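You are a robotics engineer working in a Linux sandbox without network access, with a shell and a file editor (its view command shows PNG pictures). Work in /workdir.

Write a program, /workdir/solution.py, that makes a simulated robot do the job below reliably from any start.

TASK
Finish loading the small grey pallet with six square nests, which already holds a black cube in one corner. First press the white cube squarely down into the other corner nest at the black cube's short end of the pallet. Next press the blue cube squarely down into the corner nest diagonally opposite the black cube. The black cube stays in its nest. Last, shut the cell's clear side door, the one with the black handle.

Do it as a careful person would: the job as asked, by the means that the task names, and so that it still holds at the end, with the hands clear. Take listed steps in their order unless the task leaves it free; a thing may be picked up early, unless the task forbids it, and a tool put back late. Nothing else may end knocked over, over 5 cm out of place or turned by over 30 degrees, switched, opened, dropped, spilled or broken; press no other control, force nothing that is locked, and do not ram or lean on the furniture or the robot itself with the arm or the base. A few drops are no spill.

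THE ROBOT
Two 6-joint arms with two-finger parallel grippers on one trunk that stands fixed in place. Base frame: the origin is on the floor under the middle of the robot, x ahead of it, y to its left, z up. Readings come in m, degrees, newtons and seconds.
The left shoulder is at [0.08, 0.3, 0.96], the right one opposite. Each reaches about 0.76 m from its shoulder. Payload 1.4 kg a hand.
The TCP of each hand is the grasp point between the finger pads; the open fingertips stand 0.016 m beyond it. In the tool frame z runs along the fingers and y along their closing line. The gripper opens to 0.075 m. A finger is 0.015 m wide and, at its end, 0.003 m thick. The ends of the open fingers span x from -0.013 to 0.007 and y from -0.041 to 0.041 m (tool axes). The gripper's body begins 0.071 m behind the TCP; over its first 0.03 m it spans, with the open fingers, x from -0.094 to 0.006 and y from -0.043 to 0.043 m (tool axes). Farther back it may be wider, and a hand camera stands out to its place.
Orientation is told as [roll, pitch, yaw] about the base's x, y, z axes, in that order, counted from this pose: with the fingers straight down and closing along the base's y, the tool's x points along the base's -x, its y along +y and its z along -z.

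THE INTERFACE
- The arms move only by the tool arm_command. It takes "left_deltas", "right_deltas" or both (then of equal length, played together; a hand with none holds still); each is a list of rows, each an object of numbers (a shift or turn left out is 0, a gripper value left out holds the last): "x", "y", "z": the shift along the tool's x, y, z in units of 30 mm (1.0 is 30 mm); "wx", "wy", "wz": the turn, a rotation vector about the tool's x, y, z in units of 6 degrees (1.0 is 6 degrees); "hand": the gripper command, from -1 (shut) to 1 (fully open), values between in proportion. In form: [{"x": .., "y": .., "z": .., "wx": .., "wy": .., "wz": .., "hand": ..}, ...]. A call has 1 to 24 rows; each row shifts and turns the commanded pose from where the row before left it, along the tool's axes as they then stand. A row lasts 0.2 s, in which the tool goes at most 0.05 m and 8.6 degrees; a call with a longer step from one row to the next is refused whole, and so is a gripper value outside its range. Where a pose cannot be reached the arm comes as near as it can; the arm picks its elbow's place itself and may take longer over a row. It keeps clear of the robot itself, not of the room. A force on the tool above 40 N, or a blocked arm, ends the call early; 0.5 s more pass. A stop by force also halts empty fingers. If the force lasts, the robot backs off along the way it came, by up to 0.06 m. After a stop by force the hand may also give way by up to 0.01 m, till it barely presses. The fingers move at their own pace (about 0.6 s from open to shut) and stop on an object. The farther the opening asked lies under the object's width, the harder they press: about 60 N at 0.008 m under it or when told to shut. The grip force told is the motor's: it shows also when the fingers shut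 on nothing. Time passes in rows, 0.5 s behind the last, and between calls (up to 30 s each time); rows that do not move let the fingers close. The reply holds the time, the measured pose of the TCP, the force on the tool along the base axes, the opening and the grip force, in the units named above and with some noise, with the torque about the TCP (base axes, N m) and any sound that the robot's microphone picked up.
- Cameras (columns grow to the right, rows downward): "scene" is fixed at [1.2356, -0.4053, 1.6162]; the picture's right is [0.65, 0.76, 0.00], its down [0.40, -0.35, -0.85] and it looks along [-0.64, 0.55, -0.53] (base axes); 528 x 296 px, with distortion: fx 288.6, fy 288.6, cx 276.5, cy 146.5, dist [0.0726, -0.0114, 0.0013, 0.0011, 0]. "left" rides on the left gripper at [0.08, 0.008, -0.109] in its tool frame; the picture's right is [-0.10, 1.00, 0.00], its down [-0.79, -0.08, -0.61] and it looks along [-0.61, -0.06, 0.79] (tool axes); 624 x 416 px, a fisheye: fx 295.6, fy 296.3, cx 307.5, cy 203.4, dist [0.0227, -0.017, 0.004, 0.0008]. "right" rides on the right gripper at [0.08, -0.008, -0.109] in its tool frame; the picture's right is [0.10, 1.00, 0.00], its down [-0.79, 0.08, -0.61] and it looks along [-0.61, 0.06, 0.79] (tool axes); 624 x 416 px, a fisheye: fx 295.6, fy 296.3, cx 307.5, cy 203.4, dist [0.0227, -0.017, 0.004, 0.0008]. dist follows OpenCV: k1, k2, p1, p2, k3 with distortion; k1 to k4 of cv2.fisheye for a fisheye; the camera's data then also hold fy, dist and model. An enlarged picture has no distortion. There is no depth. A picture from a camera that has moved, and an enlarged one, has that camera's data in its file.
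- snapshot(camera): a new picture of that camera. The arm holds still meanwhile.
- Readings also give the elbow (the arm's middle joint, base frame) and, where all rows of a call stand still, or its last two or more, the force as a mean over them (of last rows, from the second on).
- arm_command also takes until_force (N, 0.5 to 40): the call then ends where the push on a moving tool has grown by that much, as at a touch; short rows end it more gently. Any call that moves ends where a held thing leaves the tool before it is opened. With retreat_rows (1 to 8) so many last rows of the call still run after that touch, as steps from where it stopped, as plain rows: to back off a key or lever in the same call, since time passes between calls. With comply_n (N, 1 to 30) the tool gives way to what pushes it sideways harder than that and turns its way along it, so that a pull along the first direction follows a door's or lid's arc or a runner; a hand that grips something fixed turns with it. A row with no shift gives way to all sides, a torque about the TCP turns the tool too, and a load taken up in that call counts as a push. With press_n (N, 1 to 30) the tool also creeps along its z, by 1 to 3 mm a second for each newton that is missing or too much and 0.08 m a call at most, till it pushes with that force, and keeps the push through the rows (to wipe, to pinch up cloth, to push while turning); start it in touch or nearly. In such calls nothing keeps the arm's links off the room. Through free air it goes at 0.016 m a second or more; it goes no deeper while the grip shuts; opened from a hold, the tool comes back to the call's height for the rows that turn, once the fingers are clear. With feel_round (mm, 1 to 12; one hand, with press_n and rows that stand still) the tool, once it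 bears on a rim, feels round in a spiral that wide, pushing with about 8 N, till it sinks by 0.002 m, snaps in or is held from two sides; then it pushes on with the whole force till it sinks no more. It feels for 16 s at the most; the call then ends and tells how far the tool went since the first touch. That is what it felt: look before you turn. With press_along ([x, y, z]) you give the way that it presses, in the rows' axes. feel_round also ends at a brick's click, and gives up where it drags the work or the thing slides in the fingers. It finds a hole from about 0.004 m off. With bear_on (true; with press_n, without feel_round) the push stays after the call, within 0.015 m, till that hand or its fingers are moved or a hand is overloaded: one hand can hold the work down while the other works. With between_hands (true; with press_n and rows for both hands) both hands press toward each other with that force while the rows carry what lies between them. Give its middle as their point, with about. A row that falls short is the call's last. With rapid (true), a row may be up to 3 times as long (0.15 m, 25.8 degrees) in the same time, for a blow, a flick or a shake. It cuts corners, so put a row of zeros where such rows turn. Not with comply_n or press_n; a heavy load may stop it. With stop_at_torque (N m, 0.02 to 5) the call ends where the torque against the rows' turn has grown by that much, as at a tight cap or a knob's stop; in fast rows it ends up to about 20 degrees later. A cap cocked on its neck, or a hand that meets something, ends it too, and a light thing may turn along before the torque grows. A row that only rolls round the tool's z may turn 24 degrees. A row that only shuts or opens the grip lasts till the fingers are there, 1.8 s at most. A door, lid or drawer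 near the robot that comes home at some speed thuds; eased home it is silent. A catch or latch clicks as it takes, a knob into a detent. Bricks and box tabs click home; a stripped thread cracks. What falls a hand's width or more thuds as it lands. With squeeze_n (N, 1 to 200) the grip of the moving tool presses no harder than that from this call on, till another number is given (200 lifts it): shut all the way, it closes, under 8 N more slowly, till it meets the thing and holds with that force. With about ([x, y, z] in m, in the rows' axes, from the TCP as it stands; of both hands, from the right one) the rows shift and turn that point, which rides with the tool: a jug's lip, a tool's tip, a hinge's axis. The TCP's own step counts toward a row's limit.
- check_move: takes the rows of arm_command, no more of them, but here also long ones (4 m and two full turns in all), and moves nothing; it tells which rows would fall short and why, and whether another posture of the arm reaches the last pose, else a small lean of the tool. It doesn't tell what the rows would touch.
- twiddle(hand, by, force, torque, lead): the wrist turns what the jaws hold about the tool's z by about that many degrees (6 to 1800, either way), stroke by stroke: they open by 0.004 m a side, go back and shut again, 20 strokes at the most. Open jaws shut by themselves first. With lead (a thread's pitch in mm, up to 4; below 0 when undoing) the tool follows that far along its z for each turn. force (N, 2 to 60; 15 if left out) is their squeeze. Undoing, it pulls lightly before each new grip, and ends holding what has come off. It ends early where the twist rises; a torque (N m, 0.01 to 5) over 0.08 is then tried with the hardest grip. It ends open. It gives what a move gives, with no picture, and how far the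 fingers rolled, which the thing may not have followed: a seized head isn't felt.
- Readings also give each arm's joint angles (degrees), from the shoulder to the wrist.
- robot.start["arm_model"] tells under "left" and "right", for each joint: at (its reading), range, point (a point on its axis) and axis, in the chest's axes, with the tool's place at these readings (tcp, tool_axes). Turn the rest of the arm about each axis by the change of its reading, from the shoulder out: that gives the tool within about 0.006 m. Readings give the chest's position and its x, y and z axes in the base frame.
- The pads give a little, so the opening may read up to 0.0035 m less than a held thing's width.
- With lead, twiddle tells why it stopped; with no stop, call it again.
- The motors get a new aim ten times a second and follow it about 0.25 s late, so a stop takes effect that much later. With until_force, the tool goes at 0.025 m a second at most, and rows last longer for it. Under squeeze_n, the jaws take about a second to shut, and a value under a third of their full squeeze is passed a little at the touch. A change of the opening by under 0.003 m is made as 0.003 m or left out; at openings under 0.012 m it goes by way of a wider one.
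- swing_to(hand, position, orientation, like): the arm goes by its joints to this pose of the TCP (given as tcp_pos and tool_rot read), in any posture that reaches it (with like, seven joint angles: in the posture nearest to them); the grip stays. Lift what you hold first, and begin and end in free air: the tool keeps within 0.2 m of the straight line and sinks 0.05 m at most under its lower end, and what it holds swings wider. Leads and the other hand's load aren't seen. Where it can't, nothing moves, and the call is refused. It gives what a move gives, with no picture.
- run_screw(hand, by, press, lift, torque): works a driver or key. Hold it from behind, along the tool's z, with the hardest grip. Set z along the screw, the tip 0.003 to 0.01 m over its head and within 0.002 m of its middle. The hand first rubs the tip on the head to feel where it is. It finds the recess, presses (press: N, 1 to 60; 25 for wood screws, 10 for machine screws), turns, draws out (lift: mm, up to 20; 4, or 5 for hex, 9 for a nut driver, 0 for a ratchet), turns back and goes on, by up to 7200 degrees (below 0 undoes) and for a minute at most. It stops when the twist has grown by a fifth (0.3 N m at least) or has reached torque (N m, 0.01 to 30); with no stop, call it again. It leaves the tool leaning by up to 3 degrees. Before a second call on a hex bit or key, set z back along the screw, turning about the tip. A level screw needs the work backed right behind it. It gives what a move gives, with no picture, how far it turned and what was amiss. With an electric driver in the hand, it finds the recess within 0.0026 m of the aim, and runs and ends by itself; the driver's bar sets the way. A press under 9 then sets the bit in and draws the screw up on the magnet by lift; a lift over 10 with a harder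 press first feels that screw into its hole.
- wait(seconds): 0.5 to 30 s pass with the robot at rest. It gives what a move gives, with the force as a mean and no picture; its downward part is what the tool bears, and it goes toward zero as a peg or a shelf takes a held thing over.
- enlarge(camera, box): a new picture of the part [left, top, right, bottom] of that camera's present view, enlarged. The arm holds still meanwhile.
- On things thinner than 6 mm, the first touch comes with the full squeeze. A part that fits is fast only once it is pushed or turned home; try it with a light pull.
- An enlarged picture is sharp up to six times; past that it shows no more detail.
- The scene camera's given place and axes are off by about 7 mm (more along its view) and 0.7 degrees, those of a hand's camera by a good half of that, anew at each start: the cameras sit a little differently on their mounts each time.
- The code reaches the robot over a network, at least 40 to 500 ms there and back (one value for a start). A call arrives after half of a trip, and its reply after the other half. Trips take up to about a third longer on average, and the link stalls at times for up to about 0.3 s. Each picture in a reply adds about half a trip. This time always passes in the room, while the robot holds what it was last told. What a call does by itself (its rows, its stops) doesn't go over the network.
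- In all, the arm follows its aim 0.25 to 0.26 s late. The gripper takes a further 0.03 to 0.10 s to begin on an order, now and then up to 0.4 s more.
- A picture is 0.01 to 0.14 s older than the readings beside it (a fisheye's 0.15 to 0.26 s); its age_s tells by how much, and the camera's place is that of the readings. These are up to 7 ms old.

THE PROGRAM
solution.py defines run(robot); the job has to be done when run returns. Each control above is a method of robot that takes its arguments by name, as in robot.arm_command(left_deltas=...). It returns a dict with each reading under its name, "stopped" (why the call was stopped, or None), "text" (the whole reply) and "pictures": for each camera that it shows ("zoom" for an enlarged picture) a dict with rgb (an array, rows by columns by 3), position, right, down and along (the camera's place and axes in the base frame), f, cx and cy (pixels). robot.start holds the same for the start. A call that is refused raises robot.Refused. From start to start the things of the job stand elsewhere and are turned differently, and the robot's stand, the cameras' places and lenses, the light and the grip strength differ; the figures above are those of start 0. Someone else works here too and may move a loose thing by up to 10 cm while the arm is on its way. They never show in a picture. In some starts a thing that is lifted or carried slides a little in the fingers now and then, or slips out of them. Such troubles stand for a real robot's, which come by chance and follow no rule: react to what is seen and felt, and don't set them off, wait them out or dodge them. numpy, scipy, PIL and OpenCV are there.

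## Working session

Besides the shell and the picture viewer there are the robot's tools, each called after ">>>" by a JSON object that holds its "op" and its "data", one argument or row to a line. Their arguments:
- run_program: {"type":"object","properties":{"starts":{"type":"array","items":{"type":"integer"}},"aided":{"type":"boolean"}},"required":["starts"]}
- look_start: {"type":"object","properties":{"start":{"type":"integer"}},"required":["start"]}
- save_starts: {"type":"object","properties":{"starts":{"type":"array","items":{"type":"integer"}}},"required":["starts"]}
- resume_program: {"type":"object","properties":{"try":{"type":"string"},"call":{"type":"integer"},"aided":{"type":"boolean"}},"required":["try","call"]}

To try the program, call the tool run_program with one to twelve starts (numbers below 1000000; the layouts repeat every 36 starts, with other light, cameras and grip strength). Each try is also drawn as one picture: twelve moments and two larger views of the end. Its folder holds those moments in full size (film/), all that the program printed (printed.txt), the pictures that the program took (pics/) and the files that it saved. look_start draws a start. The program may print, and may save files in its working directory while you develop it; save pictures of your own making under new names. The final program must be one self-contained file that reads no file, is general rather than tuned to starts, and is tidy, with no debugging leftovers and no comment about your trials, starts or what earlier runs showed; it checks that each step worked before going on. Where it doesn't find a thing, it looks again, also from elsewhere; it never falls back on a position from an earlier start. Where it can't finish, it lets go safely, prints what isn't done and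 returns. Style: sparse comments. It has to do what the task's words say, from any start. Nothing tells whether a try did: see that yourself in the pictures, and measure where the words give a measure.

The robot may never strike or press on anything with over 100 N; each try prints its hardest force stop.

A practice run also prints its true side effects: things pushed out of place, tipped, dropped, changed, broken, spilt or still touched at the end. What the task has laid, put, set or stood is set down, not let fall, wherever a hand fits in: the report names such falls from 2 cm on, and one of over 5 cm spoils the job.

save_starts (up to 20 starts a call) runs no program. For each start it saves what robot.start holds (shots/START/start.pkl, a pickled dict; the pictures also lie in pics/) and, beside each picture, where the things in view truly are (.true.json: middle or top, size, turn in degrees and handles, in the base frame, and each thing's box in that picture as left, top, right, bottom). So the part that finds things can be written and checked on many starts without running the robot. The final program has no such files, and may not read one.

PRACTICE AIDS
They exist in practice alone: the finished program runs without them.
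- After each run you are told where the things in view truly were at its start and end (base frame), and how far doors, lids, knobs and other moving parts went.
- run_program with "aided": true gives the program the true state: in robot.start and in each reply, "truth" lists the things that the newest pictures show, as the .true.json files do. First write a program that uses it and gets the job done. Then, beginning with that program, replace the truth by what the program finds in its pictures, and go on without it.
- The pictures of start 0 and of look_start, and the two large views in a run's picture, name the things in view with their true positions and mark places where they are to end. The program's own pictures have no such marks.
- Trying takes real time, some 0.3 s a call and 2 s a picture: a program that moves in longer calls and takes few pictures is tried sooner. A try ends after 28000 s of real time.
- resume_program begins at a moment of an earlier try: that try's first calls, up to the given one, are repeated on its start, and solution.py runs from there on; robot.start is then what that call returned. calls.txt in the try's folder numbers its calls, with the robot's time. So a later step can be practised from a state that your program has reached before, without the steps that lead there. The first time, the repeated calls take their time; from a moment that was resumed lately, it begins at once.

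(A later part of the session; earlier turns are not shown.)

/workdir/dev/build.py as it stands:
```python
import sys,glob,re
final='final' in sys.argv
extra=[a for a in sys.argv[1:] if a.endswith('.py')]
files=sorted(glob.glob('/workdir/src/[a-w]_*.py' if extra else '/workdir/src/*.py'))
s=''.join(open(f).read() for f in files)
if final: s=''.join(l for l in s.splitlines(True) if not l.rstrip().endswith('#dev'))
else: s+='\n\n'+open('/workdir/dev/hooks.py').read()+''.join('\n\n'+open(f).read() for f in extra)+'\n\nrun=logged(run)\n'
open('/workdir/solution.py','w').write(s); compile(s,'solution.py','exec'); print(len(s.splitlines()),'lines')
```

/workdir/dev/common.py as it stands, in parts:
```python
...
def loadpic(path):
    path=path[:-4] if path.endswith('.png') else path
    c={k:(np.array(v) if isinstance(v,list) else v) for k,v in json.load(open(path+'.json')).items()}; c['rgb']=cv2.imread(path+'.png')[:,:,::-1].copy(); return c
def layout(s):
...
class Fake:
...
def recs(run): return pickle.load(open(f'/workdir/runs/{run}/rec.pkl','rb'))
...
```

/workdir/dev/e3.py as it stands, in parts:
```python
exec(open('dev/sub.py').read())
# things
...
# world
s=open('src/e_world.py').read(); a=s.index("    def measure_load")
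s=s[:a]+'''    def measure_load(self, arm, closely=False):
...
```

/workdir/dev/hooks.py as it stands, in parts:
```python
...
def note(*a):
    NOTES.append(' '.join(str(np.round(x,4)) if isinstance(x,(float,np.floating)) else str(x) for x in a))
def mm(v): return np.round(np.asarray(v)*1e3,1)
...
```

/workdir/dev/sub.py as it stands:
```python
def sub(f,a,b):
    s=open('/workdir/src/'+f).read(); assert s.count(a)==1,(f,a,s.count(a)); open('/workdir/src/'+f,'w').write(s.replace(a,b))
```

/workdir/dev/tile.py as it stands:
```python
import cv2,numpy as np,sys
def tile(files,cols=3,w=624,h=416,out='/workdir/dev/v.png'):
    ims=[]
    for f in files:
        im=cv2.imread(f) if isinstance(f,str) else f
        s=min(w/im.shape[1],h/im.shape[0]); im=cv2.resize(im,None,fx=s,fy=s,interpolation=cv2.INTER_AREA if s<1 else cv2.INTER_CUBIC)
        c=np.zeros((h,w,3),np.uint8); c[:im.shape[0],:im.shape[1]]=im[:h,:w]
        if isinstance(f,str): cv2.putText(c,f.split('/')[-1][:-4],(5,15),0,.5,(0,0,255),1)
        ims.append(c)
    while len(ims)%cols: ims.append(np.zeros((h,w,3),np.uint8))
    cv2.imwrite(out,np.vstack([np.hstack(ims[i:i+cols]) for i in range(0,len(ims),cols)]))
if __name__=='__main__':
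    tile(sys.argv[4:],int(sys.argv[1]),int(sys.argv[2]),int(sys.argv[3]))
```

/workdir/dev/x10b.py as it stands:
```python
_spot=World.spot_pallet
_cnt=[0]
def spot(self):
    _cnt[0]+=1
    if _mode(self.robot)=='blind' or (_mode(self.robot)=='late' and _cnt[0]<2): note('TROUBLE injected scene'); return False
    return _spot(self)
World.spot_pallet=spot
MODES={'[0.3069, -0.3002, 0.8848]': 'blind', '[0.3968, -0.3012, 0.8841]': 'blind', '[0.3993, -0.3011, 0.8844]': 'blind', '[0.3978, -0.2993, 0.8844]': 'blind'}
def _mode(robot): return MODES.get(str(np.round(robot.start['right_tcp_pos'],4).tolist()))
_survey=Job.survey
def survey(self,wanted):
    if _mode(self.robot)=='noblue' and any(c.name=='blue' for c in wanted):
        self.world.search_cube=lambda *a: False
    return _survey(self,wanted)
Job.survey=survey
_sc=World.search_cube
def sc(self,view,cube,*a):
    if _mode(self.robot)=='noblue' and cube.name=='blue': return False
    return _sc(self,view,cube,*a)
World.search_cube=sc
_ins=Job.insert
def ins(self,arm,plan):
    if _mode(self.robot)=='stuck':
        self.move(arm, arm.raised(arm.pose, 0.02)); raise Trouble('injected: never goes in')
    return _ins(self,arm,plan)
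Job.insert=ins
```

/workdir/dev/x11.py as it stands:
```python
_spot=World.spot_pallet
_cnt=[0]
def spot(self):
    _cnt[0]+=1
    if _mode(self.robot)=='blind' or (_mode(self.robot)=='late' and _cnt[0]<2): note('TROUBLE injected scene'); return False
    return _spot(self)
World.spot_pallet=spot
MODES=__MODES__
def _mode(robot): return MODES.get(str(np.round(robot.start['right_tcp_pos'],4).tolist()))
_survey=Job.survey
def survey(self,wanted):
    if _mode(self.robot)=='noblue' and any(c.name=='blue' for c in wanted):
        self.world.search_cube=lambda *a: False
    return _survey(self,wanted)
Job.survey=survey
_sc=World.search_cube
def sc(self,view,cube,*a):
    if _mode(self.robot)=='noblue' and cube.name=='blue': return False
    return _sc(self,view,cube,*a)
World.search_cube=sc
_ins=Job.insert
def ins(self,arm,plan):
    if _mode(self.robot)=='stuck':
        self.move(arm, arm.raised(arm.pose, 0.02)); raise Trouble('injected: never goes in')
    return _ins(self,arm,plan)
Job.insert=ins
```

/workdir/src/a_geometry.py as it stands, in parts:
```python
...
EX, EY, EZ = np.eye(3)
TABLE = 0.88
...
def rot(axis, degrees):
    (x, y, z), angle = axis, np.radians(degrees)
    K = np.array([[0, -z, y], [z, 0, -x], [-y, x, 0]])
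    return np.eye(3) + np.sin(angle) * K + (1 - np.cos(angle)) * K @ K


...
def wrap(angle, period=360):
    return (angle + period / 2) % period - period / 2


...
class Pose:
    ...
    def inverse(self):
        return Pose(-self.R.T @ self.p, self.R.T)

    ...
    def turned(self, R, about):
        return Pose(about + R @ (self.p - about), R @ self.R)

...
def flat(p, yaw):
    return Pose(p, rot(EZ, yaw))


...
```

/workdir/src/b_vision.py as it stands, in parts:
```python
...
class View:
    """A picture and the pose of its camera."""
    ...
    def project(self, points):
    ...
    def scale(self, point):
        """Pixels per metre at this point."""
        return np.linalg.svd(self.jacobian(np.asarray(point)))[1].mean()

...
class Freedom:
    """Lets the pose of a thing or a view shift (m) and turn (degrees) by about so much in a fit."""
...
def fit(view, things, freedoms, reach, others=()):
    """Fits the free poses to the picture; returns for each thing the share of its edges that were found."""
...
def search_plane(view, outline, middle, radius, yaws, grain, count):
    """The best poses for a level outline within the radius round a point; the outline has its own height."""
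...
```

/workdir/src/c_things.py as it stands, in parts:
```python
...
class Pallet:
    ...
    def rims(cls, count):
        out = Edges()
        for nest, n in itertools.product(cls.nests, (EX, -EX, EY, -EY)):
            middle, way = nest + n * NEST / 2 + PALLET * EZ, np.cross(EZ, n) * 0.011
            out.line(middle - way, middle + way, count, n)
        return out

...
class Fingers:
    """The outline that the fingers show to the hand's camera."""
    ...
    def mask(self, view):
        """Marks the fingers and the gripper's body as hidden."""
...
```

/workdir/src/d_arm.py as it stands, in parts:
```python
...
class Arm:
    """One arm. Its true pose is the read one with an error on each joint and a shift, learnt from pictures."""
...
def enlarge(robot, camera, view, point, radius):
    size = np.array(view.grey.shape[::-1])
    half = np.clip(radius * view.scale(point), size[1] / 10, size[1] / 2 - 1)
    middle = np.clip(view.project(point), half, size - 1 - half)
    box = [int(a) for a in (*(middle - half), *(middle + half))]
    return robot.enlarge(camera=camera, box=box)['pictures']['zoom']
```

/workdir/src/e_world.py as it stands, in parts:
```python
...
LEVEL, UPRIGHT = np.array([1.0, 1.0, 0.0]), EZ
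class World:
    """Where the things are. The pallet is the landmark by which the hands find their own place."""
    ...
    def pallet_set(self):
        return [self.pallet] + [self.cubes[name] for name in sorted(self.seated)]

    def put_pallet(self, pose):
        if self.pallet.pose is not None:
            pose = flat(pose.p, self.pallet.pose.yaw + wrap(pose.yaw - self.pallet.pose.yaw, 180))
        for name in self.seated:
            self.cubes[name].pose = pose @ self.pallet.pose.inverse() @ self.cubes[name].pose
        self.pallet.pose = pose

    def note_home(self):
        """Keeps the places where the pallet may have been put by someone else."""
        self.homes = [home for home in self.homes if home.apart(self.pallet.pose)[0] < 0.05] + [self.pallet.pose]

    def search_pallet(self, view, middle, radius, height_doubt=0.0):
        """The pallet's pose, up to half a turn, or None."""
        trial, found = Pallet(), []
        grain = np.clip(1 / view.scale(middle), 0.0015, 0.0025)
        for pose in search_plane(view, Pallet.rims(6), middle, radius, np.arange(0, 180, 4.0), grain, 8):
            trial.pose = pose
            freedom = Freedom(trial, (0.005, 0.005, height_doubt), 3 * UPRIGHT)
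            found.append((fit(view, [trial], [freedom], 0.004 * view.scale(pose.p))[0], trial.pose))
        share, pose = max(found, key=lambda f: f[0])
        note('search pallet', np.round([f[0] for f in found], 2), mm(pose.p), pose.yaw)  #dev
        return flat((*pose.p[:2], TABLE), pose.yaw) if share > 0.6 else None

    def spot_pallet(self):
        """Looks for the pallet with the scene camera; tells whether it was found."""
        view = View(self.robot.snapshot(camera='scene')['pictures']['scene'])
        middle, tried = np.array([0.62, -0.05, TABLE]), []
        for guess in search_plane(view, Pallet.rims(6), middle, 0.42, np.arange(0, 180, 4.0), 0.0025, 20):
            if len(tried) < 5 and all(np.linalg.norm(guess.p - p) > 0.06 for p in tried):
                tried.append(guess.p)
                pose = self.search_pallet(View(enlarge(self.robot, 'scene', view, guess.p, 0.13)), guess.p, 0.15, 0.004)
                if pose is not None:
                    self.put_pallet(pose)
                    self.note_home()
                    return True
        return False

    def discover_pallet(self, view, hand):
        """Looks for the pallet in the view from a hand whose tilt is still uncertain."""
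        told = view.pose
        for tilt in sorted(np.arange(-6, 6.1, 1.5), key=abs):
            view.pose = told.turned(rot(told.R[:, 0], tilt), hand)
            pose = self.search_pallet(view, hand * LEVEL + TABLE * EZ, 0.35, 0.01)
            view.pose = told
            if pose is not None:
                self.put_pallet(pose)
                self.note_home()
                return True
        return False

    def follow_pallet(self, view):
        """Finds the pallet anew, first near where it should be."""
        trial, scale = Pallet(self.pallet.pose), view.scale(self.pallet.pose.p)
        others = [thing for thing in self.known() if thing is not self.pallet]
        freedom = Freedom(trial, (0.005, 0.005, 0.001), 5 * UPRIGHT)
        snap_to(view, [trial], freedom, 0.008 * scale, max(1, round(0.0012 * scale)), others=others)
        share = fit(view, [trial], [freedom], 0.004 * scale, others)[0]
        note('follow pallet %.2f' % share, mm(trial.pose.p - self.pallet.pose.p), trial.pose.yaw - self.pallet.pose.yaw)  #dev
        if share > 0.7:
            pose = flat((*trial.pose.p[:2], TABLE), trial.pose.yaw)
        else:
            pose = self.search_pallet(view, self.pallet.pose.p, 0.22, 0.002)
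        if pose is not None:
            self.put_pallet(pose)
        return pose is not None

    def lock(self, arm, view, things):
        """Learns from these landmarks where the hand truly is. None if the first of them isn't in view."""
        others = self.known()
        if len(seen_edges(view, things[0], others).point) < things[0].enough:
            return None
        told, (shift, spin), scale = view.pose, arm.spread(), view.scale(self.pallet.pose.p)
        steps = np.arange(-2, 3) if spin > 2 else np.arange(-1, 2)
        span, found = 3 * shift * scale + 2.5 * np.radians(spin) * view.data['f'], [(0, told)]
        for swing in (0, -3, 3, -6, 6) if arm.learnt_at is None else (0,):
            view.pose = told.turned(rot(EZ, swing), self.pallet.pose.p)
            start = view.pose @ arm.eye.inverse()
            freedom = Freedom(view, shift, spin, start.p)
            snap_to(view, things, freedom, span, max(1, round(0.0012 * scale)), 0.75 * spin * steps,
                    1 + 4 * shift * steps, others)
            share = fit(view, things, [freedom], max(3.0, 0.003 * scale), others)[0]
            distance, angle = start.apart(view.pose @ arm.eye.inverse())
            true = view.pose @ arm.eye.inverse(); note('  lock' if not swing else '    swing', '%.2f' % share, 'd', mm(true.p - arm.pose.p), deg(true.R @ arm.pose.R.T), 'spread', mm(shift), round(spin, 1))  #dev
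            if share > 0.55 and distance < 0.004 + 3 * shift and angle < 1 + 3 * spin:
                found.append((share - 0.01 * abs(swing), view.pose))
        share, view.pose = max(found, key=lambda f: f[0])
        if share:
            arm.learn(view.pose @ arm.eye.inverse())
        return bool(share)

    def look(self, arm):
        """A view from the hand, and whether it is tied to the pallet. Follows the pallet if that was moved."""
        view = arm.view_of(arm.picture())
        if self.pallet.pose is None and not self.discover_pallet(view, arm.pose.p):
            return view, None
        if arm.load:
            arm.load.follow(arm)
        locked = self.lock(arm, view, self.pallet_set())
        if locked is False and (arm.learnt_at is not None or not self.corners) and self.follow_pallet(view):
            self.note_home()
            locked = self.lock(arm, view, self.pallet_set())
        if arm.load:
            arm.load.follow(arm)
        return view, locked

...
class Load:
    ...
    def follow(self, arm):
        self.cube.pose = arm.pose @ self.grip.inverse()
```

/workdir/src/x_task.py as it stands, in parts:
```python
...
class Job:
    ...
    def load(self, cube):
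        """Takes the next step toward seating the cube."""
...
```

```bash
cd /workdir && cat src/b_vision.py; grep -v colour runs/038_start16/notes.txt | grep -v "fit white" | cut -c1-200 | sed -n 17,90p
```

```text
# ---------------------------------------------------------------- pictures and edge fitting

def camera_pose(picture):
    axes = np.array([picture['right'], picture['down'], picture['along']], float).T
    return Pose(picture['position'], Rotation.from_matrix(axes).as_matrix())


class View:
    """A picture and the pose of its camera."""

    def __init__(self, picture):
        self.data, self.pose = picture, camera_pose(picture)
        self.rgb = picture['rgb'].astype(np.float32)
        self.grey = self.rgb.mean(axis=2)
        self.level = float(np.percentile(self.grey, 80)) + 1
        self.grey /= self.level
        self.white = np.median((self.rgb / (self.grey[..., None] + 1e-3))[self.grey > 0.6][::7], axis=0)
        grain = self.grey - cv2.GaussianBlur(self.grey, (0, 0), 1.5)
        self.faint = 0.003 + 0.6 * float(np.median(np.abs(grain)))
        self.hidden = np.zeros(self.grey.shape, np.uint8)
        self.fields = {}

    def project(self, points):
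        c = self.data
        x, y, z = np.moveaxis((np.asarray(points) - self.pose.p) @ self.pose.R, -1, 0)
        k = c.get('dist')
        if c.get('model') == 'fisheye':
            r = np.hypot(x, y) + 1e-12
            t = np.arctan2(r, z)
            t2 = t * t
            s = t * (1 + t2 * (k[0] + t2 * (k[1] + t2 * (k[2] + t2 * k[3])))) / r
            a, b = x * s, y * s
        else:
            z = np.maximum(z, 1e-4)
            a, b = x / z, y / z
            if k is not None:
                r2 = np.minimum(a * a + b * b, 2.5)
                s = 1 + r2 * (k[0] + r2 * (k[1] + r2 * k[4]))
                a, b = (a * s + 2 * k[2] * a * b + k[3] * (r2 + 2 * a * a),
                        b * s + 2 * k[3] * a * b + k[2] * (r2 + 2 * b * b))
        return np.stack([c['f'] * a + c['cx'], c.get('fy', c['f']) * b + c['cy']], axis=-1)

    def jacobian(self, points):
        uv = self.project(points)
        return np.stack([(self.project(points + 1e-5 * e) - uv) / 1e-5 for e in np.eye(3)], axis=-1)

    def scale(self, point):
        """Pixels per metre at this point."""
        return np.linalg.svd(self.jacobian(np.asarray(point)))[1].mean()

    def shows(self, uv, border=3):
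        h, w = self.grey.shape
        inside = (uv[..., 0] > border) & (uv[..., 0] < w - 1 - border)
        inside &= (uv[..., 1] > border) & (uv[..., 1] < h - 1 - border)
        return inside & (nearest(self.hidden, uv) == 0)

    def field(self, blur):
        if blur not in self.fields:
            self.fields[blur] = edge_field(self.grey, self.faint, blur)
        return self.fields[blur]

    def colour(self, points):
        uv = self.project(points)
        uv = uv[self.shows(uv, 1)]
        return np.median(nearest(self.rgb, uv), axis=0) if len(uv) else None


def nearest(image, uv):
    h, w = image.shape[:2]
    return image[np.clip(uv[..., 1] + 0.5, 0, h - 1).astype(int), np.clip(uv[..., 0] + 0.5, 0, w - 1).astype(int)]


def sample(image, uv):
    grid = np.clip(uv, -1e4, 1e4).reshape(len(uv), -1, 2).astype(np.float32)
    values = cv2.remap(image, grid, None, cv2.INTER_LINEAR, borderMode=cv2.BORDER_REPLICATE)
    return values.reshape(uv.shape[:-1] + image.shape[2:])


def edge_field(grey, faint, blur):
    """Edge directions, with sign (channels 0, 1) and without (2, 3), all but freed of contrast."""
    smooth = cv2.GaussianBlur(grey, (0, 0), max(0.8, 0.7 * blur))
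    gx, gy = cv2.Sobel(smooth, cv2.CV_32F, 1, 0) / 8, cv2.Sobel(smooth, cv2.CV_32F, 0, 1) / 8
    size = np.hypot(gx, gy) + 1e-9
    c, s = gx / size, gy / size
    sharp = size - cv2.morphologyEx(size, cv2.MORPH_OPEN, np.ones((2 * int(2.5 + blur) + 1,) * 2, np.uint8))
    weight = sharp ** 2 / (sharp ** 2 + (2.2 * faint / max(1.0, 0.7 * blur)) ** 2)
    field = np.dstack([c, s, c * c - s * s, 2 * c * s]) * weight[..., None]
    return cv2.GaussianBlur(field.astype(np.float32), (0, 0), 0.7 * blur)


class Edges:
    """Points on edges, their directions and, where it is known, the way to the brighter side."""

    def __init__(self):
        self.point, self.along, self.bright = np.zeros((3, 0, 3))

    def add(self, point, along, bright=(0, 0, 0)):
        self.point = np.vstack([self.point, point])
        self.along = np.vstack([self.along, np.broadcast_to(along, point.shape)])
        self.bright = np.vstack([self.bright, np.broadcast_to(bright, point.shape)])

    def line(self, a, b, count, bright=(0, 0, 0)):
        a, b = np.asarray(a, float), np.asarray(b, float)
        self.add(a + (np.arange(count)[:, None] + 0.5) / count * (b - a), unit(b - a), bright)

    def placed(self, pose, keep=slice(None)):
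        out = Edges()
        out.add(pose(self.point[keep]), self.along[keep] @ pose.R.T, self.bright[keep] @ pose.R.T)
        return out

    def in_picture(self, view):
        """Pixels, normals (toward the brighter side) and whether that side is known."""
        J = view.jacobian(self.point)
        tangent = unit(np.einsum('nij,nj->ni', J, self.along))
        normal = tangent[:, ::-1] * [1, -1]
        side = np.einsum('ni,nij,nj->n', normal, J, self.bright)
        return view.project(self.point), normal * np.where(side < 0, -1, 1)[:, None], side != 0


def unhidden(view, points, others, border=3):
    keep = view.shows(view.project(points), border)
    for other in others:
        for box in other.screens():
            keep &= ~box.hides(view.pose.p, points, other.halo)
    return keep


def seen_edges(view, thing, others=()):
    edges = thing.edges(thing.pose.inverse()(view.pose.p)).placed(thing.pose)
    return edges.placed(Pose(), unhidden(view, edges.point, [t for t in others if t is not thing]))


def agreement(view, uv, normal, signed, blur):
    """How well edges at uv[..., point, :] match the picture, from -1 to 1."""
    f = nearest(view.field(blur), uv)
    c, s = normal[..., 0], normal[..., 1]
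    match = np.where(signed, f[..., 0] * c + f[..., 1] * s, f[..., 2] * (c * c - s * s) + f[..., 3] * 2 * c * s)
    return (match * view.shows(uv, 1)).mean(axis=-1)


def find_edges(view, uv, normal, signed, reach, length):
    """Offset along each normal of the likeliest edge, and its strength."""
    steps = np.arange(-np.ceil(reach) - 4, np.ceil(reach) + 4.1, 0.5)
    tangent = normal[:, ::-1] * [1, -1]
    grid = (uv[:, None, None] + steps[:, None, None] * normal[:, None, None]
            + np.linspace(-length, length, 7)[:, None] * tangent[:, None, None])
    slope = 2 * gaussian_filter1d(sample(view.grey, grid).mean(axis=2), 2.0, axis=1, order=1)
    slope = np.where(signed[:, None], slope, np.abs(slope))
    peak = (slope >= np.roll(slope, 1, 1)) & (slope > np.roll(slope, -1, 1)) & (np.abs(steps) <= reach)
    peak &= slope - np.maximum(np.minimum(np.roll(slope, 7, 1), np.roll(slope, -7, 1)), 0) > view.faint
    merit = np.where(peak, np.sqrt(np.abs(slope)) * np.exp(-(steps / reach) ** 2), 0)
    rows, i = np.arange(len(uv)), np.clip(merit.argmax(axis=1), 1, len(steps) - 2)
    before, top, after = slope[rows, i - 1], slope[rows, i], slope[rows, i + 1]
    fine = 0.25 * (before - after) / np.minimum(before - 2 * top + after, -1e-9)
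    return steps[i] + np.clip(fine, -0.25, 0.25), np.where(merit.max(axis=1) > 0, top, 0)


class Freedom:
    """Lets the pose of a thing or a view shift (m) and turn (degrees) by about so much in a fit."""

    def __init__(self, owner, shift, spin, about=None, axes=None):
        self.owner, self.start = owner, owner.pose
        self.sigma = np.concatenate([np.broadcast_to(shift, 3), np.radians(np.broadcast_to(spin, 3))])
        self.about = owner.pose.p if about is None else about
        self.axes = np.eye(3) if axes is None else axes
        self.x = np.zeros(6)

    def step(self, dx):
        self.x += dx
        d = self.x * self.sigma
        self.owner.pose = self.start.turned(turn(self.axes @ d[3:]), self.about).shifted(self.axes @ d[:3])

    def effect(self, points, pull):
        centre = self.about + self.axes @ (self.x * self.sigma)[:3]
        return np.hstack([pull @ self.axes, np.cross(points - centre, pull) @ self.axes]) * self.sigma


def solve(view, things, freedoms, local, target, normal, weight, noise):
    """Moves the free poses so that the things' edge points fall on their targets."""
    index = np.concatenate([np.full(len(p), i) for i, p in enumerate(local)])
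    for _ in range(4):
        points = np.vstack([t.pose(p) for t, p in zip(things, local)])
        miss = np.einsum('ni,ni->n', target - view.project(points), normal)
        pull = np.einsum('ni,nij->nj', normal, view.jacobian(points))
        A = np.hstack([f.effect(points, pull) * (-1 if f.owner is view else (index == things.index(f.owner))[:, None])
                       for f in freedoms])
        w = weight / (1 + (miss / noise) ** 2) ** 2 / (2 * noise) ** 2
        x = np.concatenate([f.x for f in freedoms])
        dx = np.linalg.solve(A.T @ (A * w[:, None]) + np.eye(len(x)), A.T @ (w * miss) - x)
        for i, f in enumerate(freedoms):
            f.step(dx[6 * i:6 * i + 6])


def fit(view, things, freedoms, reach, others=()):
    """Fits the free poses to the picture; returns for each thing the share of its edges that were found."""
    others = list(things) + list(others)
    scale = view.scale(things[0].pose.p)
    length, close = np.clip(0.0012 * scale, 1.5, 6), np.clip(0.0003 * scale, 0.8, 2.0)
    reaches = np.geomspace(max(reach, 2 * close), 2 * close, 4)
    for reach in list(reaches) + [None]:
        edges = [seen_edges(view, t, others) for t in things]
        if sum(len(e.point) for e in edges) < 12:
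            return [0.0] * len(things)
        uv, normal, signed = (np.concatenate(a) for a in zip(*(e.in_picture(view) for e in edges)))
        offset, strength = find_edges(view, uv, normal, signed, reach or 2 * close, length)
        if reach:
            local = [t.pose.inverse()(e.point) for t, e in zip(things, edges)]
            solve(view, things, freedoms, local, uv + offset[:, None] * normal, normal,
                  strength / (strength + 3 * view.faint), 0.45 * reach)
    found = np.split((strength > 0) & (np.abs(offset) < close), np.cumsum([len(e.point) for e in edges])[:-1])
    return [f.sum() / max(len(f), t.enough) for f, t in zip(found, things)]


def snap_to(view, things, freedom, span, blur, spins=(0,), scales=(1,), others=()):
    """Slides the things' outline over the picture and moves the free pose to the best match."""
    edges = [seen_edges(view, t, list(things) + list(others)) for t in things]
    if sum(len(e.point) for e in edges) < 12:
        return 0.0
    uv, normal, signed = (np.concatenate(a) for a in zip(*(e.in_picture(view) for e in edges)))
    steps = np.arange(-(span // blur), span // blur + 1) * blur
    shifts = np.stack(np.meshgrid(steps, steps), axis=-1).reshape(-1, 1, 2)
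    middle, some, best = uv.mean(axis=0), slice(None, None, 1 + len(uv) // 120), (-2, uv, normal)
    for spin, scale in itertools.product(spins, scales):
        R = rot(EZ, spin)[:2, :2]
        outline, turned = middle + scale * (uv - middle) @ R.T, normal @ R.T
        score = agreement(view, outline[some] + shifts, turned[some], signed[some], blur)
        if score.max() > best[0]:
            best = score.max(), outline + shifts[score.argmax()], turned
    local = [t.pose.inverse()(e.point) for t, e in zip(things, edges)]
    for noise in (200, 4):
        solve(view, things, [freedom], local, best[1], best[2], np.full(len(uv), noise ** 2 / 3), noise)
    return best[0]


def search_plane(view, outline, middle, radius, yaws, grain, count):
    """The best poses for a level outline within the radius round a point; the outline has its own height."""
    steps = np.arange(-radius, radius + grain / 2, grain)
    x, y = np.meshgrid(middle[0] + steps, middle[1] + steps)
    level = np.dstack([x, y, np.full(x.shape, middle[2] + outline.point[0, 2])])
    uv, pixels = view.project(level), grain * view.scale(middle)
    smooth = cv2.GaussianBlur(view.grey, (0, 0), np.clip(0.4 * pixels, 0.3, 3))
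    field = edge_field(sample(smooth, uv), view.faint * min(1.0, pixels), 1.3) * view.shows(uv)[..., None]
    half = int(np.linalg.norm(outline.point[:, :2], axis=1).max() / grain) + 1
    signed, scores = np.any(outline.bright != 0, axis=1), []
    for yaw in yaws:
        edges = outline.placed(flat((0, 0, 0), yaw))
        c, s = np.where(signed[:, None], edges.bright, np.cross(EZ, edges.along)).T[:2]
        column, row = np.round(edges.point[:, :2] / grain).astype(int).T + half
        score = np.zeros(x.shape, np.float32)
        for k, weight in enumerate([c * signed, s * signed, (c * c - s * s) * ~signed, 2 * c * s * ~signed]):
            if weight.any():
                kernel = np.zeros((2 * half + 1,) * 2, np.float32)
                np.add.at(kernel, (row, column), weight / len(weight))
                score += cv2.filter2D(field[..., k].astype(np.float32), -1, kernel, borderType=cv2.BORDER_CONSTANT)
        scores.append(score)
    best, which, poses = np.max(scores, axis=0), np.argmax(scores, axis=0), []
    for _ in range(count):
        at = np.unravel_index(best.argmax(), best.shape)
        poses.append(flat((x[at], y[at], middle[2]), yaws[which[at]]))
        best[np.hypot(x - x[at], y - y[at]) < 0.012] = -1
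    return poses
black [0.   0.76 0.   0.  ]
cell [0.   0.7  0.88 0.86 0.85 0.85 0.85 0.84 0.86] [560.7 195.7 880. ] -36.9191
  fit blue 0.91 [ 0.3  1.  -0.2] [ 0.  -0.  -2.4]
  fit blue 0.24 [-0.1 -1.4 -0.2] [ 0.   0.  -1.3]
  fit black 0.78 [ 0.  -0.2  0. ] [0.  0.  0.2]
== plan white 2.0 fetch ('left', 1.5, 53, (7, -35, 55))
route 187.4 (0.048, 0, 0)
route 185.1 (0.048, 0, 0)
  [7] snapshot left
  lock 0.19 d [-6.8 -2.7  3.3] [-6.1  2.2  0.2] spread 12.0 4
    swing 0.15 d [ 8.4  1.6 -3.7] [-4.4  0.8 -3. ] spread 12.0 4
    swing 0.23 d [-14.1 -29.5   2.7] [-0.8  1.4  1.7] spread 12.0 4
    swing 0.23 d [26.1 18.  -2.9] [-4.3  3.8 -5.7] spread 12.0 4
    swing 0.84 d [-31.7 -59.2  -2. ] [ 0.6 -0.   5.3] spread 12.0 4
door [0 0] 0.0 0.0 [234. 252. 244.] 228.0
route 211.1 (0.048, 0, 0)
  [9] snapshot left
  lock 0.36 d [  6.8 -13.2   2.3] [-3.2  2.8 -0.7] spread 12.0 4
    swing 0.40 d [22.9  5.7  4.8] [-4.2  4.2 -3.2] spread 12.0 4
    swing 0.32 d [-11.1 -35.4   0.3] [-1.8  1.2  2.1] spread 12.0 4
    swing 0.22 d [32.4 16.3 -1.2] [-4.1  3.1 -5.7] spread 12.0 4
    swing 0.90 d [-39.3 -64.8   5.6] [ 0.4 -0.3  6. ] spread 12.0 4
door [ 0.52 11.6 ] 1.0 11.9218 None 193.6667
== plan white 2.0 fetch ('left', 1.6, 53, (7, -35, 55))
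route 15.2 (0.048, 0, 0.06)
  [12] snapshot left
  lock 0.08 d [ -5.1  -0.2 -25.6] [ 0.7  0.7 -0.1] spread 9.5 1.1
follow pallet 0.05 [-0.6  0.1 -0. ] 0.7934
search pallet [0.07 0.12 0.12 0.12 0.13 0.14 0.1  0.11] [753.7  58.3 880.2] 29.5811
TROUBLE the white cube is not where it was
route 9.4 (0.048, 0.06, 0)
route 144.4 (0.048, 0, 0)
  [17] snapshot right
  lock 0.80 d [-13.8  -9.5  -4.5] [-0.1  0.2  0.1] spread 5.0 0.6
cell [0.   0.63 0.63 0.36 0.64 0.63 0.63 0.63 0.63] [558.4 193.  880. ] -37.0974
  fit blue 0.84 [ 0.4 -0.3 -0.3] [-0.  0.  4.]
  fit blue 0.32 [ 0.1 -0.3 -0. ] [-0.   0.   1.2]
  fit black 0.68 [-0.1 -0.1  0. ] [ 0.   0.  -0.3]
== plan white 1.9 fetch ('left', -0.9, 55, (-1, 35, 55))
route 139.6 (0.048, 0, 0)
route 23.4 (0.048, 0, 0.11)
  [20] snapshot left
  lock 0.08 d [ -8.5   4.2 -28.8] [ 0.7  0.1 -0.2] spread 10.3 1.2
follow pallet 0.04 [-0.1  1.6  0.1] 0.8528
search pallet [0.18 0.13 0.14 0.16 0.2  0.17 0.19 0.18] [731.5 140.6 881. ] 37.3247
TROUBLE the white cube is not where it was
route 27.0 (0.048, 0.11, 0)
route 144.4 (0.048, 0, 0)
  [25] snapshot right
  lock 0.85 d [-2.6 -0.7  0.9] [ 0.1 -0.1  0.1] spread 2.3 0.4
cell [0.   0.78 0.68 0.68 0.78 0.68 0.72 0.77 0.66] [562.5 195.9 880. ] -37.7774
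  fit blue 0.86 [ 0.5 -0.5 -0.2] [-0.  -0.   4.6]
  fit blue 0.29 [-0.3 -0.3 -0.2] [-0.  0.  3.]
  fit blue 0.39 [0.9 0.2 0.1] [ 0.   0.  -0.7]
  fit black 0.79 [-0.2 -0.   0. ] [ 0.   0.  -0.5]
== plan white 1.8 direct None
TROUBLE there is no way to take the white cube
route 144.4 (0.048, 0, 0)
  [29] snapshot right
  lock 0.90 d [-2.6  1.2  0.8] [ 0.1 -0.   0.4] spread 2.2 0.4
cell [0.   0.81 0.82 0.84 0.84 0.82 0.83 0.84 0.84] [562.3 197.4 880. ] -37.6524
  fit blue 0.89 [ 1.1 -0.1 -0.2] [-0.  -0.   3.6]
  fit blue 0.23 [-0.3  0.5 -0.1] [-0.   0.  -0.6]
  fit black 0.79 [-0.1 -0.   0. ] [ 0.   0.  -0.3]
== plan white 1.8 direct None
TROUBLE there is no way to take the white cube
route 144.4 (0.048, 0, 0)
  [33] snapshot right
  lock 0.91 d [-0.5 -0.2  0.2] [-0.  -0.1  0.1] spread 2.1 0.4
cell [0.   0.8  0.8  0.8  0.8  0.8  0.8  0.8  0.81] [561.8 197.3 880. ] -37.5372
  fit blue 0.85 [ 0.7 -0.1 -0.2] [-0.  -0.   3.3]
  fit blue 0.32 [1.1 0.5 0.3] [-0.  -0.   0.8]
  fit black 0.88 [-0.1  0.1  0. ] [ 0.   0.  -0.3]
== plan white 1.8 direct None
```

```bash
cd /workdir && cat dev/common.py; cat dev/t45.py; for d in runs/03[2347]*; do grep -m2 "search pallet" $d/notes.txt | head -1 | awk '{printf "%s ", $NF}'; done; echo; nproc
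```

```text
import sys,json,glob,pickle,time,os
sys.path.insert(0,'/workdir/dev')
from tile import tile
for _f in sorted(glob.glob('/workdir/src/[a-w]_*.py')): exec(compile(open(_f).read(),_f,'exec'))
np.set_printoptions(precision=4,suppress=True,linewidth=200)
def loadpic(path):
    path=path[:-4] if path.endswith('.png') else path
    c={k:(np.array(v) if isinstance(v,list) else v) for k,v in json.load(open(path+'.json')).items()}; c['rgb']=cv2.imread(path+'.png')[:,:,::-1].copy(); return c
def layout(s):
    s%=36; th={}
    for c in ('scene','right','left'):
        for t in json.load(open(f'/workdir/shots/{s}/pics/000_{c}.true.json'))['things']:
            th.setdefault((t['name'],tuple(t.get('centre',t.get('top')))),t)
    T=list(th.values())
    door=[t for t in T if 'door' in t['name']][0]; pal=[t for t in T if t['name']=='cube pallet'][0]
    cubes=sorted([t for t in T if t['name']=='cube' and t['centre'][2]<.894],key=lambda t:-t['centre'][1])
    L=dict(pal=flat(pal['centre'][:2]+[.88],pal['yaw']),white=flat(cubes[0]['centre'][:2]+[.8925],cubes[0]['yaw']),blue=flat(cubes[1]['centre'][:2]+[.8925],cubes[1]['yaw']),cell=flat(door['pivot'],-45)@Pose([0,-.77,0]))
    return L
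def draw(view,things,S=1,others=(),crop=None):
    im=np.clip(view.rgb[:,:,::-1]*(200/view.level),0,255).astype(np.uint8)
    im[view.hidden>0]=im[view.hidden>0]*.7+np.array([60,0,60])
    im=cv2.resize(im,None,fx=S,fy=S,interpolation=cv2.INTER_CUBIC); allp=[]
    for t in things:
        e=seen_edges(view,t,list(things)+list(others))
        if not len(e.point): continue
        uv,n,sg=e.in_picture(view); sc=view.scale(things[0].pose.p); close=np.clip(0.0003*sc,.8,2)
        off,st=find_edges(view,uv,n,sg,2*close,np.clip(.0012*sc,1.5,6)); allp.append(uv)
        for u,o,s in zip(uv,off,st):
            cv2.circle(im,tuple(np.round(((u+.5)*S-.5)*16).astype(int)),20,(0,200,0) if s>0 and abs(o)<close else (0,0,255),-1,cv2.LINE_AA,4)
    if crop is not None and allp:
        a=np.vstack(allp); lo=np.maximum((a.min(0)-crop)*S,0).astype(int); hi=((a.max(0)+crop)*S).astype(int); im=im[lo[1]:hi[1],lo[0]:hi[0]]
    return im
exec(open('/workdir/dev/hooks.py').read())
class Fake:
    Refused=Exception
    def __init__(s,start): s.start=pickle.load(open(f'/workdir/shots/{start%36}/start.pkl','rb'))
def recs(run): return pickle.load(open(f'/workdir/runs/{run}/rec.pkl','rb'))
def picfile(run,n): return sorted(f for f in glob.glob(f'/workdir/runs/{run}/pics/*.png') if '/000_' not in f)[n-1]
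def restore(run,r,when='after'):
    v=View(loadpic(picfile(run,r['n']))); v.pose=Pose(*r['vp' if when=='after' else 'vp0']); H=v.pose@Pose(*r['hand'][:2]); Fingers(H,r['hand'][2]).mask(v); v.H=H; v.width=r['hand'][2]
    W=World(None); S={k:(None if p is None else Pose(*p)) for k,p in r[when].items()}
    W.pallet.pose,W.cell.pose=S['pallet'],S['cell']
    for k in W.cubes: W.cubes[k].pose=S[k]
    if S['door']: W.door=Door(W.cell,0); W.door.pose=S['door']
    W.seated,W.corners=set(r['seated']),r['corners']; return v,W
exec(open('/workdir/dev/common.py').read())
from multiprocessing import Pool
def one(a):
    run,f=a
    pic=loadpic(f); s=int(run.split('start')[1]); L=layout(s); W=World(None); v=View(pic); p0=v.pose
    arm=Arm(Fake(s),'right'); H=p0@arm.mount.inverse(); Fingers(H,.075).mask(v); out=[]
    uv=v.project(L['pal'].p)
    for tilt in (0,-3,3,-6,6):
        v.pose=p0.turned(rot(p0.R[:,0],tilt),H.p); NOTES.clear()
        pose=W.search_pallet(v,H.p*LEVEL+TABLE*EZ,.35,.01)
        sh=max(map(float,NOTES[-1].split('[')[1].split(']')[0].split()))
        out.append('%.2f%s'%(sh,'' if pose is None else '(%d)'%(np.linalg.norm(pose.p-L['pal'].p)*1e3)))
    return '%s %s uv%s '%(run[-8:],f[-13:-10],uv.round())+' '.join(out)
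jobs=[]
for r in sorted(sum([glob.glob('/workdir/runs/%s*'%a) for a in sys.argv[2:]],[])):
    jobs+=[(r.split('/')[-1],f) for f in sorted(glob.glob(r+'/pics/*_right.png'))[1:1+int(sys.argv[1])]]
with Pool(os.cpu_count()) as p: print('\n'.join(p.map(one,jobs)))
134.4347 134.7805 134.5793 135.5998 135.1545 135.305 135.2211 135.223 134.625 135.0088 135.6583 135.8571 134.9518 135.012 135.2475 134.7701 134.8457 135.2637 134.9054 134.9075 134.5076 135.2945 135.5349 135.1285 135.8826 134.0868 135.3587 134.8696 134.7689 134.5323 134.9196 135.2165 134.3344 135.1735 134.1731 134.5996 135.4715 135.1986 134.9172 135.1753 135.5053 135.0021 134.9007 
2
```

```bash
cd /workdir && cat > dev/t47.py <<'EOF'
exec(open('/workdir/dev/common.py').read())
from multiprocessing import Pool
def discover(view,hand):
    told, found = view.pose, [(0, None, 0)]
    for tilt in np.arange(-6, 6.1, 2):
        tilted = view.pose = told.turned(rot(told.R[:, 0], tilt), hand)
        for pose in search_plane(view, Pallet.rims(6), hand * LEVEL + TABLE * EZ, 0.35, np.arange(0, 180, 4.0), 0.0022, 4):
            trial, view.pose = Pallet(pose), tilted
            for _ in range(2):
                freedoms = [Freedom(trial, 0.02 * LEVEL, 5 * UPRIGHT), Freedom(view, 0.006 * UPRIGHT, 2.5 * LEVEL, hand)]
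                share=fit(view, [trial], freedoms, 0.004 * view.scale(pose.p))[0]
            found.append((share, trial.pose, tilt))
    return sorted(found,key=lambda f:-f[0])
def one(a):
    run,f=a
    pic=loadpic(f); s=int(run.split('start')[1]); L=layout(s); v=View(pic); p0=v.pose
    arm=Arm(Fake(s),'right'); r=[r for r in recs(run) if r['hand'][3]=='right']
    H=p0@arm.mount.inverse()
    if r: v.pose=H@Pose(*r[0]['hand'][:2]).inverse()
    Fingers(H,.075).mask(v); uv=v.project(L['pal'].p); t=time.process_time()
    F=discover(v,H.p); t=time.process_time()-t
    sh,pose,tilt=F[0]
    bad=max([f[0] for f in F if f[1] is not None and (np.linalg.norm(f[1].p-L['pal'].p)>.05 or abs(wrap(f[1].yaw-L['pal'].yaw,180))>20)],default=0)
    return '%s %s uv%s %.2f tilt %d d%s yaw %.1f  bad %.2f %.0fs'%(run[-8:],f[-13:-10],uv.round(),sh,tilt,mm(pose.p-L['pal'].p)[:2].round(),wrap(pose.yaw-L['pal'].yaw,180),bad,t)
jobs=[]
for r in sorted(sum([glob.glob('/workdir/runs/%s*'%a) for a in sys.argv[2:]],[])):
    jobs+=[(r.split('/')[-1],f) for f in sorted(glob.glob(r+'/pics/*_right.png'))[1:1+int(sys.argv[1])]]
with Pool(os.cpu_count()) as p: print('\n'.join(p.map(one,jobs)))
EOF
time python3 dev/t47.py 1 038 037 033
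```

```text
start289 007 uv[289. 114.] 0.91 tilt -6 d[  6. -11.] yaw -3.9  bad 0.52 5s
start296 007 uv[297. 117.] 0.91 tilt 0 d[4. 3.] yaw -1.8  bad 0.60 5s
start297 007 uv[280. 125.] 0.85 tilt -4 d[4. 8.] yaw 2.2  bad 0.56 5s
start299 007 uv[270. 111.] 0.91 tilt -6 d[4. 0.] yaw 0.8  bad 0.62 5s
start304 008 uv[290. 128.] 0.91 tilt -4 d[6. 4.] yaw 0.5  bad 0.63 5s
start307 007 uv[273. 128.] 0.87 tilt -4 d[5. 1.] yaw -0.4  bad 0.52 5s
start310 008 uv[275. 131.] 0.86 tilt 0 d[4. 9.] yaw 0.1  bad 0.61 5s
start313 007 uv[284. 147.] 0.85 tilt 2 d[-0. 19.] yaw 3.7  bad 0.55 5s
start314 007 uv[279. 134.] 0.89 tilt -2 d[3. 5.] yaw 0.9  bad 0.63 5s
start316 007 uv[275.  99.] 0.88 tilt -6 d[5. 5.] yaw 3.1  bad 0.58 5s
start322 007 uv[295. 105.] 0.90 tilt 4 d[ 4. -2.] yaw -1.2  bad 0.63 5s
start323 007 uv[275.  92.] 0.88 tilt -2 d[4. 4.] yaw -0.5  bad 0.55 5s
start305 007 uv[302.  98.] 0.90 tilt 4 d[5. 4.] yaw 1.3  bad 0.57 5s
start306 008 uv[281. 110.] 0.89 tilt -4 d[3. 6.] yaw 1.0  bad 0.57 5s
start308 007 uv[286.  97.] 0.88 tilt 4 d[ 4. 11.] yaw -0.1  bad 0.56 5s
start309 008 uv[285.  92.] 0.86 tilt -6 d[4. 2.] yaw -1.2  bad 0.53 5s
start311 008 uv[285. 110.] 0.88 tilt 6 d[4. 2.] yaw -0.5  bad 0.61 5s
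start312 007 uv[281. 123.] 0.88 tilt -6 d[ 1. 11.] yaw 4.5  bad 0.65 5s
start315 008 uv[281. 133.] 0.87 tilt -4 d[  6. -11.] yaw -4.4  bad 0.58 5s
start317 007 uv[294. 110.] 0.87 tilt -6 d[ 5. -4.] yaw -1.8  bad 0.57 5s
start318 007 uv[287.  98.] 0.91 tilt -6 d[ 4. -3.] yaw -2.2  bad 0.59 5s
start319 008 uv[275. 122.] 0.90 tilt -4 d[4. 0.] yaw -1.8  bad 0.60 5s
start320 012 uv[361. 136.] 0.89 tilt 0 d[ 7. -1.] yaw -2.1  bad 0.61 5s
start321 007 uv[277. 117.] 0.88 tilt -4 d[ 4. 12.] yaw 2.4  bad 0.62 5s
_start16 005 uv[468. 153.] 0.84 tilt -6 d[0. 2.] yaw 1.1  bad 0.59 5s
8_start2 005 uv[209.  82.] 0.90 tilt 0 d[10. 10.] yaw 3.5  bad 0.58 5s
_start22 005 uv[407. 159.] 0.89 tilt 0 d[3. 4.] yaw 0.6  bad 0.68 5s
_start25 005 uv[344. 166.] 0.84 tilt 2 d[-5. 18.] yaw 3.5  bad 0.54 5s
real	1m17.782s
user	2m12.088s
sys	0m2.460s
```

```bash
cd /workdir && cp -r src dev/src_037 && python3 - <<'EOF'
exec(open('dev/sub.py').read())
sub('e_world.py','''        told = view.pose
        for tilt in sorted(np.arange(-6, 6.1, 1.5), key=abs):
            view.pose = told.turned(rot(told.R[:, 0], tilt), hand)
            pose = self.search_pallet(view, hand * LEVEL + TABLE * EZ, 0.35, 0.01)
            view.pose = told
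            if pose is not None:
                self.put_pallet(pose)
                self.note_home()
                return True
        return False
''','''        told, below, found = view.pose, hand * LEVEL + TABLE * EZ, []
        for tilt in range(-6, 7, 2):
            tilted = view.pose = told.turned(rot(told.R[:, 0], tilt), hand)
            for pose in search_plane(view, Pallet.rims(6), below, 0.35, np.arange(0, 180, 4.0), 0.0022, 4):
                trial, view.pose = Pallet(pose), tilted
                free = [Freedom(trial, 0.02 * LEVEL, 6 * UPRIGHT), Freedom(view, 0.008 * UPRIGHT, 3 * LEVEL, hand)]
                for reach in (0.004, 0.003):
                    share = fit(view, [trial], free, reach * view.scale(pose.p))[0]
                found.append((share, trial.pose))
        view.pose, (share, pose) = told, max(found, key=lambda f: f[0])
        note('discover', share, mm(pose.p), pose.yaw)  #dev
        if share > 0.75:
            self.put_pallet(pose)
        return share > 0.75
''')
sub('e_world.py','''        if self.pallet.pose is None and not self.discover_pallet(view, arm.pose.p):
            return view, None
        if arm.load:
            arm.load.follow(arm)
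        locked = self.lock(arm, view, self.pallet_set())
        if locked is False and (arm.learnt_at is not None or not self.corners) and self.follow_pallet(view):
''','''        if arm.load:
            arm.load.follow(arm)
        locked = self.pallet.pose is not None and self.lock(arm, view, self.pallet_set())
        if locked is False and self.find_pallet_again(arm, view):
''')
sub('e_world.py','''    def lock(self, arm, view, things):
''','''    def find_pallet_again(self, arm, view):
        if arm.learnt_at is not None:
            return self.follow_pallet(view)
        return self.spot_pallet() or not self.corners and self.discover_pallet(view, arm.pose.p)

    def lock(self, arm, view, things):
''')
EOF
cat > dev/t48.py <<'EOF'
exec(open('/workdir/dev/common.py').read())
from multiprocessing import Pool
def one(a):
    run,f=a
    pic=loadpic(f); s=int(run.split('start')[1]); L=layout(s); v=View(pic); p0=v.pose
    arm=Arm(Fake(s),'right'); r=[r for r in recs(run) if r['hand'][3]=='right']
    H=p0@arm.mount.inverse()
    if r: v.pose=H@Pose(*r[0]['hand'][:2]).inverse()
    Fingers(H,.075).mask(v); uv=v.project(L['pal'].p); W=World(None); NOTES.clear()
    ok=W.discover_pallet(v,H.p); pose=W.pallet.pose
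    return '%s %s uv%s %s '%(run[-8:],f[-13:-10],uv.round(),NOTES[-1].split()[1])+('d%s yaw %.1f'%(mm(pose.p-L['pal'].p).round(),wrap(pose.yaw-L['pal'].yaw,180)) if ok else 'NO')
jobs=[]
for r in sorted(sum([glob.glob('/workdir/runs/%s*'%a) for a in sys.argv[2:]],[])):
    jobs+=[(r.split('/')[-1],f) for f in sorted(glob.glob(r+'/pics/*_right.png'))[1:1+int(sys.argv[1])]]
with Pool(os.cpu_count()) as p: print('\n'.join(p.map(one,jobs)))
EOF
python3 dev/t48.py 1 038 037; python3 dev/t48.py 5 038_start22
```

```text
start305 007 uv[302.  98.] 0.9081 d[4. 4. 0.] yaw 1.3
start306 008 uv[281. 110.] 0.8941 d[3. 6. 0.] yaw 1.2
start308 007 uv[286.  97.] 0.8765 d[ 4. 12.  0.] yaw -0.3
start309 008 uv[285.  92.] 0.8471 d[4. 1. 0.] yaw -1.2
start311 008 uv[285. 110.] 0.8944 d[4. 2. 0.] yaw -0.5
start312 007 uv[281. 123.] 0.8765 d[ 1. 11.  0.] yaw 4.4
start315 008 uv[281. 133.] 0.8703 d[  7. -10.   0.] yaw -4.5
start317 007 uv[294. 110.] 0.8706 d[ 5. -4.  0.] yaw -1.9
start318 007 uv[287.  98.] 0.9189 d[ 4. -3.  0.] yaw -2.2
start319 008 uv[275. 122.] 0.9059 d[4. 1. 0.] yaw -1.7
start320 012 uv[361. 136.] 0.9 d[ 8. -0.  0.] yaw -2.2
start321 007 uv[277. 117.] 0.8865 d[ 3. 13.  0.] yaw 2.0
_start16 005 uv[468. 153.] 0.8444 d[1. 2. 0.] yaw 1.5
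8_start2 005 uv[209.  82.] 0.8973 d[10. 10.  0.] yaw 3.6
_start22 005 uv[407. 159.] 0.8961 d[3. 4. 0.] yaw 0.7
_start25 005 uv[344. 166.] 0.8506 d[-4. 18.  0.] yaw 3.6
_start22 005 uv[407. 159.] 0.8961 d[3. 4. 0.] yaw 0.7
_start22 008 uv[224.  63.] 0.9056 d[ 4. 10.  0.] yaw 0.5
_start22 011 uv[327. 105.] 0.827 d[4. 6. 0.] yaw -0.1
_start22 014 uv[267. 183.] 0.9023 d[4. 8. 0.] yaw 0.7
_start22 017 uv[254. 126.] 0.9177 d[5. 7. 0.] yaw 0.4
```

```bash
cd /workdir && for d in runs/03[02347]* runs/029*; do grep -m1 "search pallet" $d/notes.txt | python3 -c "
import sys
l=sys.stdin.read()
if l:
    v=sorted(map(float,l.split('[')[1].split(']')[0].split())); print('%.2f/%.2f'%(v[-1],max([x for x in v if x<v[-1]-.12],default=0)),end=' ')"; done; echo; grep -l "fetch ('left'" runs/03[02347]*/notes.txt runs/029*/notes.txt | sed 's/.*start//; s/\/notes.txt//' | awk '{printf "%d(%d) ", $1, $1%36}'; echo; cat dev/inject.py; cat dev/x10.py | head -80
```

```text
0.95/0.61 0.94/0.62 0.93/0.58 0.89/0.64 0.93/0.65 0.89/0.65 0.85/0.63 0.85/0.57 0.83/0.59 0.90/0.61 0.96/0.67 0.89/0.64 0.89/0.65 0.91/0.63 0.92/0.62 0.98/0.63 0.98/0.61 0.89/0.71 0.89/0.64 0.89/0.61 0.94/0.62 0.91/0.65 0.88/0.60 0.91/0.59 0.96/0.62 0.92/0.63 0.96/0.66 0.89/0.64 0.94/0.59 0.92/0.66 0.90/0.63 0.94/0.70 0.89/0.61 0.98/0.60 0.82/0.61 0.95/0.65 0.96/0.65 0.91/0.61 0.96/0.65 0.90/0.61 0.97/0.61 0.91/0.62 0.94/0.66 0.95/0.62 0.88/0.65 0.90/0.57 0.84/0.63 0.93/0.59 0.91/0.65 0.45/0.32 0.91/0.66 0.88/0.61 0.92/0.58 0.93/0.63 0.94/0.62 0.87/0.68 0.97/0.65 0.95/0.66 0.89/0.64 0.88/0.66 0.94/0.60 0.96/0.61 0.81/0.63 
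232(16) 304(16) 
import sys,pickle,numpy as np,subprocess
M=eval(sys.argv[1]); D={str(np.round(pickle.load(open(f'/workdir/shots/{s}/start.pkl','rb'))['right_tcp_pos'],4).tolist()):m for s,m in M.items()}
open('/workdir/dev/x10b.py','w').write(open('/workdir/dev/x10.py').read().replace('__MODES__',repr(D)))
subprocess.run('python3 dev/build.py src/x_task.py dev/x10b.py',shell=True)
MODES=__MODES__
def _mode(robot): return MODES.get(str(np.round(robot.start['right_tcp_pos'],4).tolist()))
_done=set()
def once(key):
    if key in _done: return False
    _done.add(key); note('TROUBLE injected',key); print('injected',key); return True
_load,_insert,_move=Job.load,Job.insert,Job.move
def load(self,cube):
    m=_mode(self.robot); W=self.world
    if m and cube.pose is not None and cube.name==m[1]:
        if m[0]=='cube' and once('cube'): cube.pose=flat(cube.pose.p+W.cell.pose.R@m[2],cube.pose.yaw+20)
        if m[0]=='pallet' and once('pallet'): W.put_pallet(flat(W.pallet.pose.p+W.cell.pose.R@m[2],W.pallet.pose.yaw+m[3])); W.homes=[W.pallet.pose]
    return _load(self,cube)
def move(self,arm,goal):
    m=_mode(self.robot); W=self.world
    if m and arm.load and arm.load.cube.name==m[1]:
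        if m[0]=='drop' and once('drop'):
            _move(self,arm,arm.raised(goal.shifted(W.cell.pose.R@m[2]),0)); arm.grip(0.034); arm.grip(0.034); arm.go([arm.raised(arm.pose,0.012)]); arm.grip(0); arm.aim,arm.aim_lost=arm.read,True; raise Trouble('slipped out')
        if m[0]=='carry' and once('carry'):
            d=W.cell.pose.R@m[2]; W.put_pallet(flat(W.pallet.pose.p+d,W.pallet.pose.yaw)); W.homes=[W.pallet.pose]; goal=arm.raised(goal.shifted(d),0)
        if m[0]=='slide' and once('slide'): arm.load.grip=Pose(m[2],rot(EY,m[3]))@arm.load.grip
    return _move(self,arm,goal)
Job.load,Job.move=load,move
```

```bash
cd /workdir && python3 - <<'EOF'
exec(open('dev/sub.py').read())
sub('e_world.py','def search_pallet(self, view, middle, radius, height_doubt=0.0):','def search_pallet(self, view, middle, radius, height_doubt, least):')
sub('e_world.py','pose.yaw) if share > 0.6 else None','pose.yaw) if share > least else None')
sub('e_world.py','''                pose = self.search_pallet(View(enlarge(self.robot, 'scene', view, guess.p, 0.13)), guess.p, 0.15, 0.004)
''','''                close_up = View(enlarge(self.robot, 'scene', view, guess.p, 0.13))
                pose = self.search_pallet(close_up, guess.p, 0.15, 0.004, least=0.72)
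''')
sub('e_world.py','self.search_pallet(view, self.pallet.pose.p, 0.22, 0.002)','self.search_pallet(view, self.pallet.pose.p, 0.22, 0.002, least=0.6)')
EOF
cat >> dev/x11.py <<'EOF'
_spot2=World.spot_pallet
def spot2(self):
    r=_spot2(self)
    if r and _mode(self.robot)=='shifted' and _cnt[0]==1:
        note('TROUBLE injected shift'); self.put_pallet(flat(self.pallet.pose.p+np.array([-0.04,-0.08,0]),self.pallet.pose.yaw+15)); self.homes=[self.pallet.pose]
    return r
World.spot_pallet=spot2
EOF
python3 dev/inject2.py "{16:'blind',22:'blind',9:'shifted',28:'shifted'}"
```

```text
1871 lines
```

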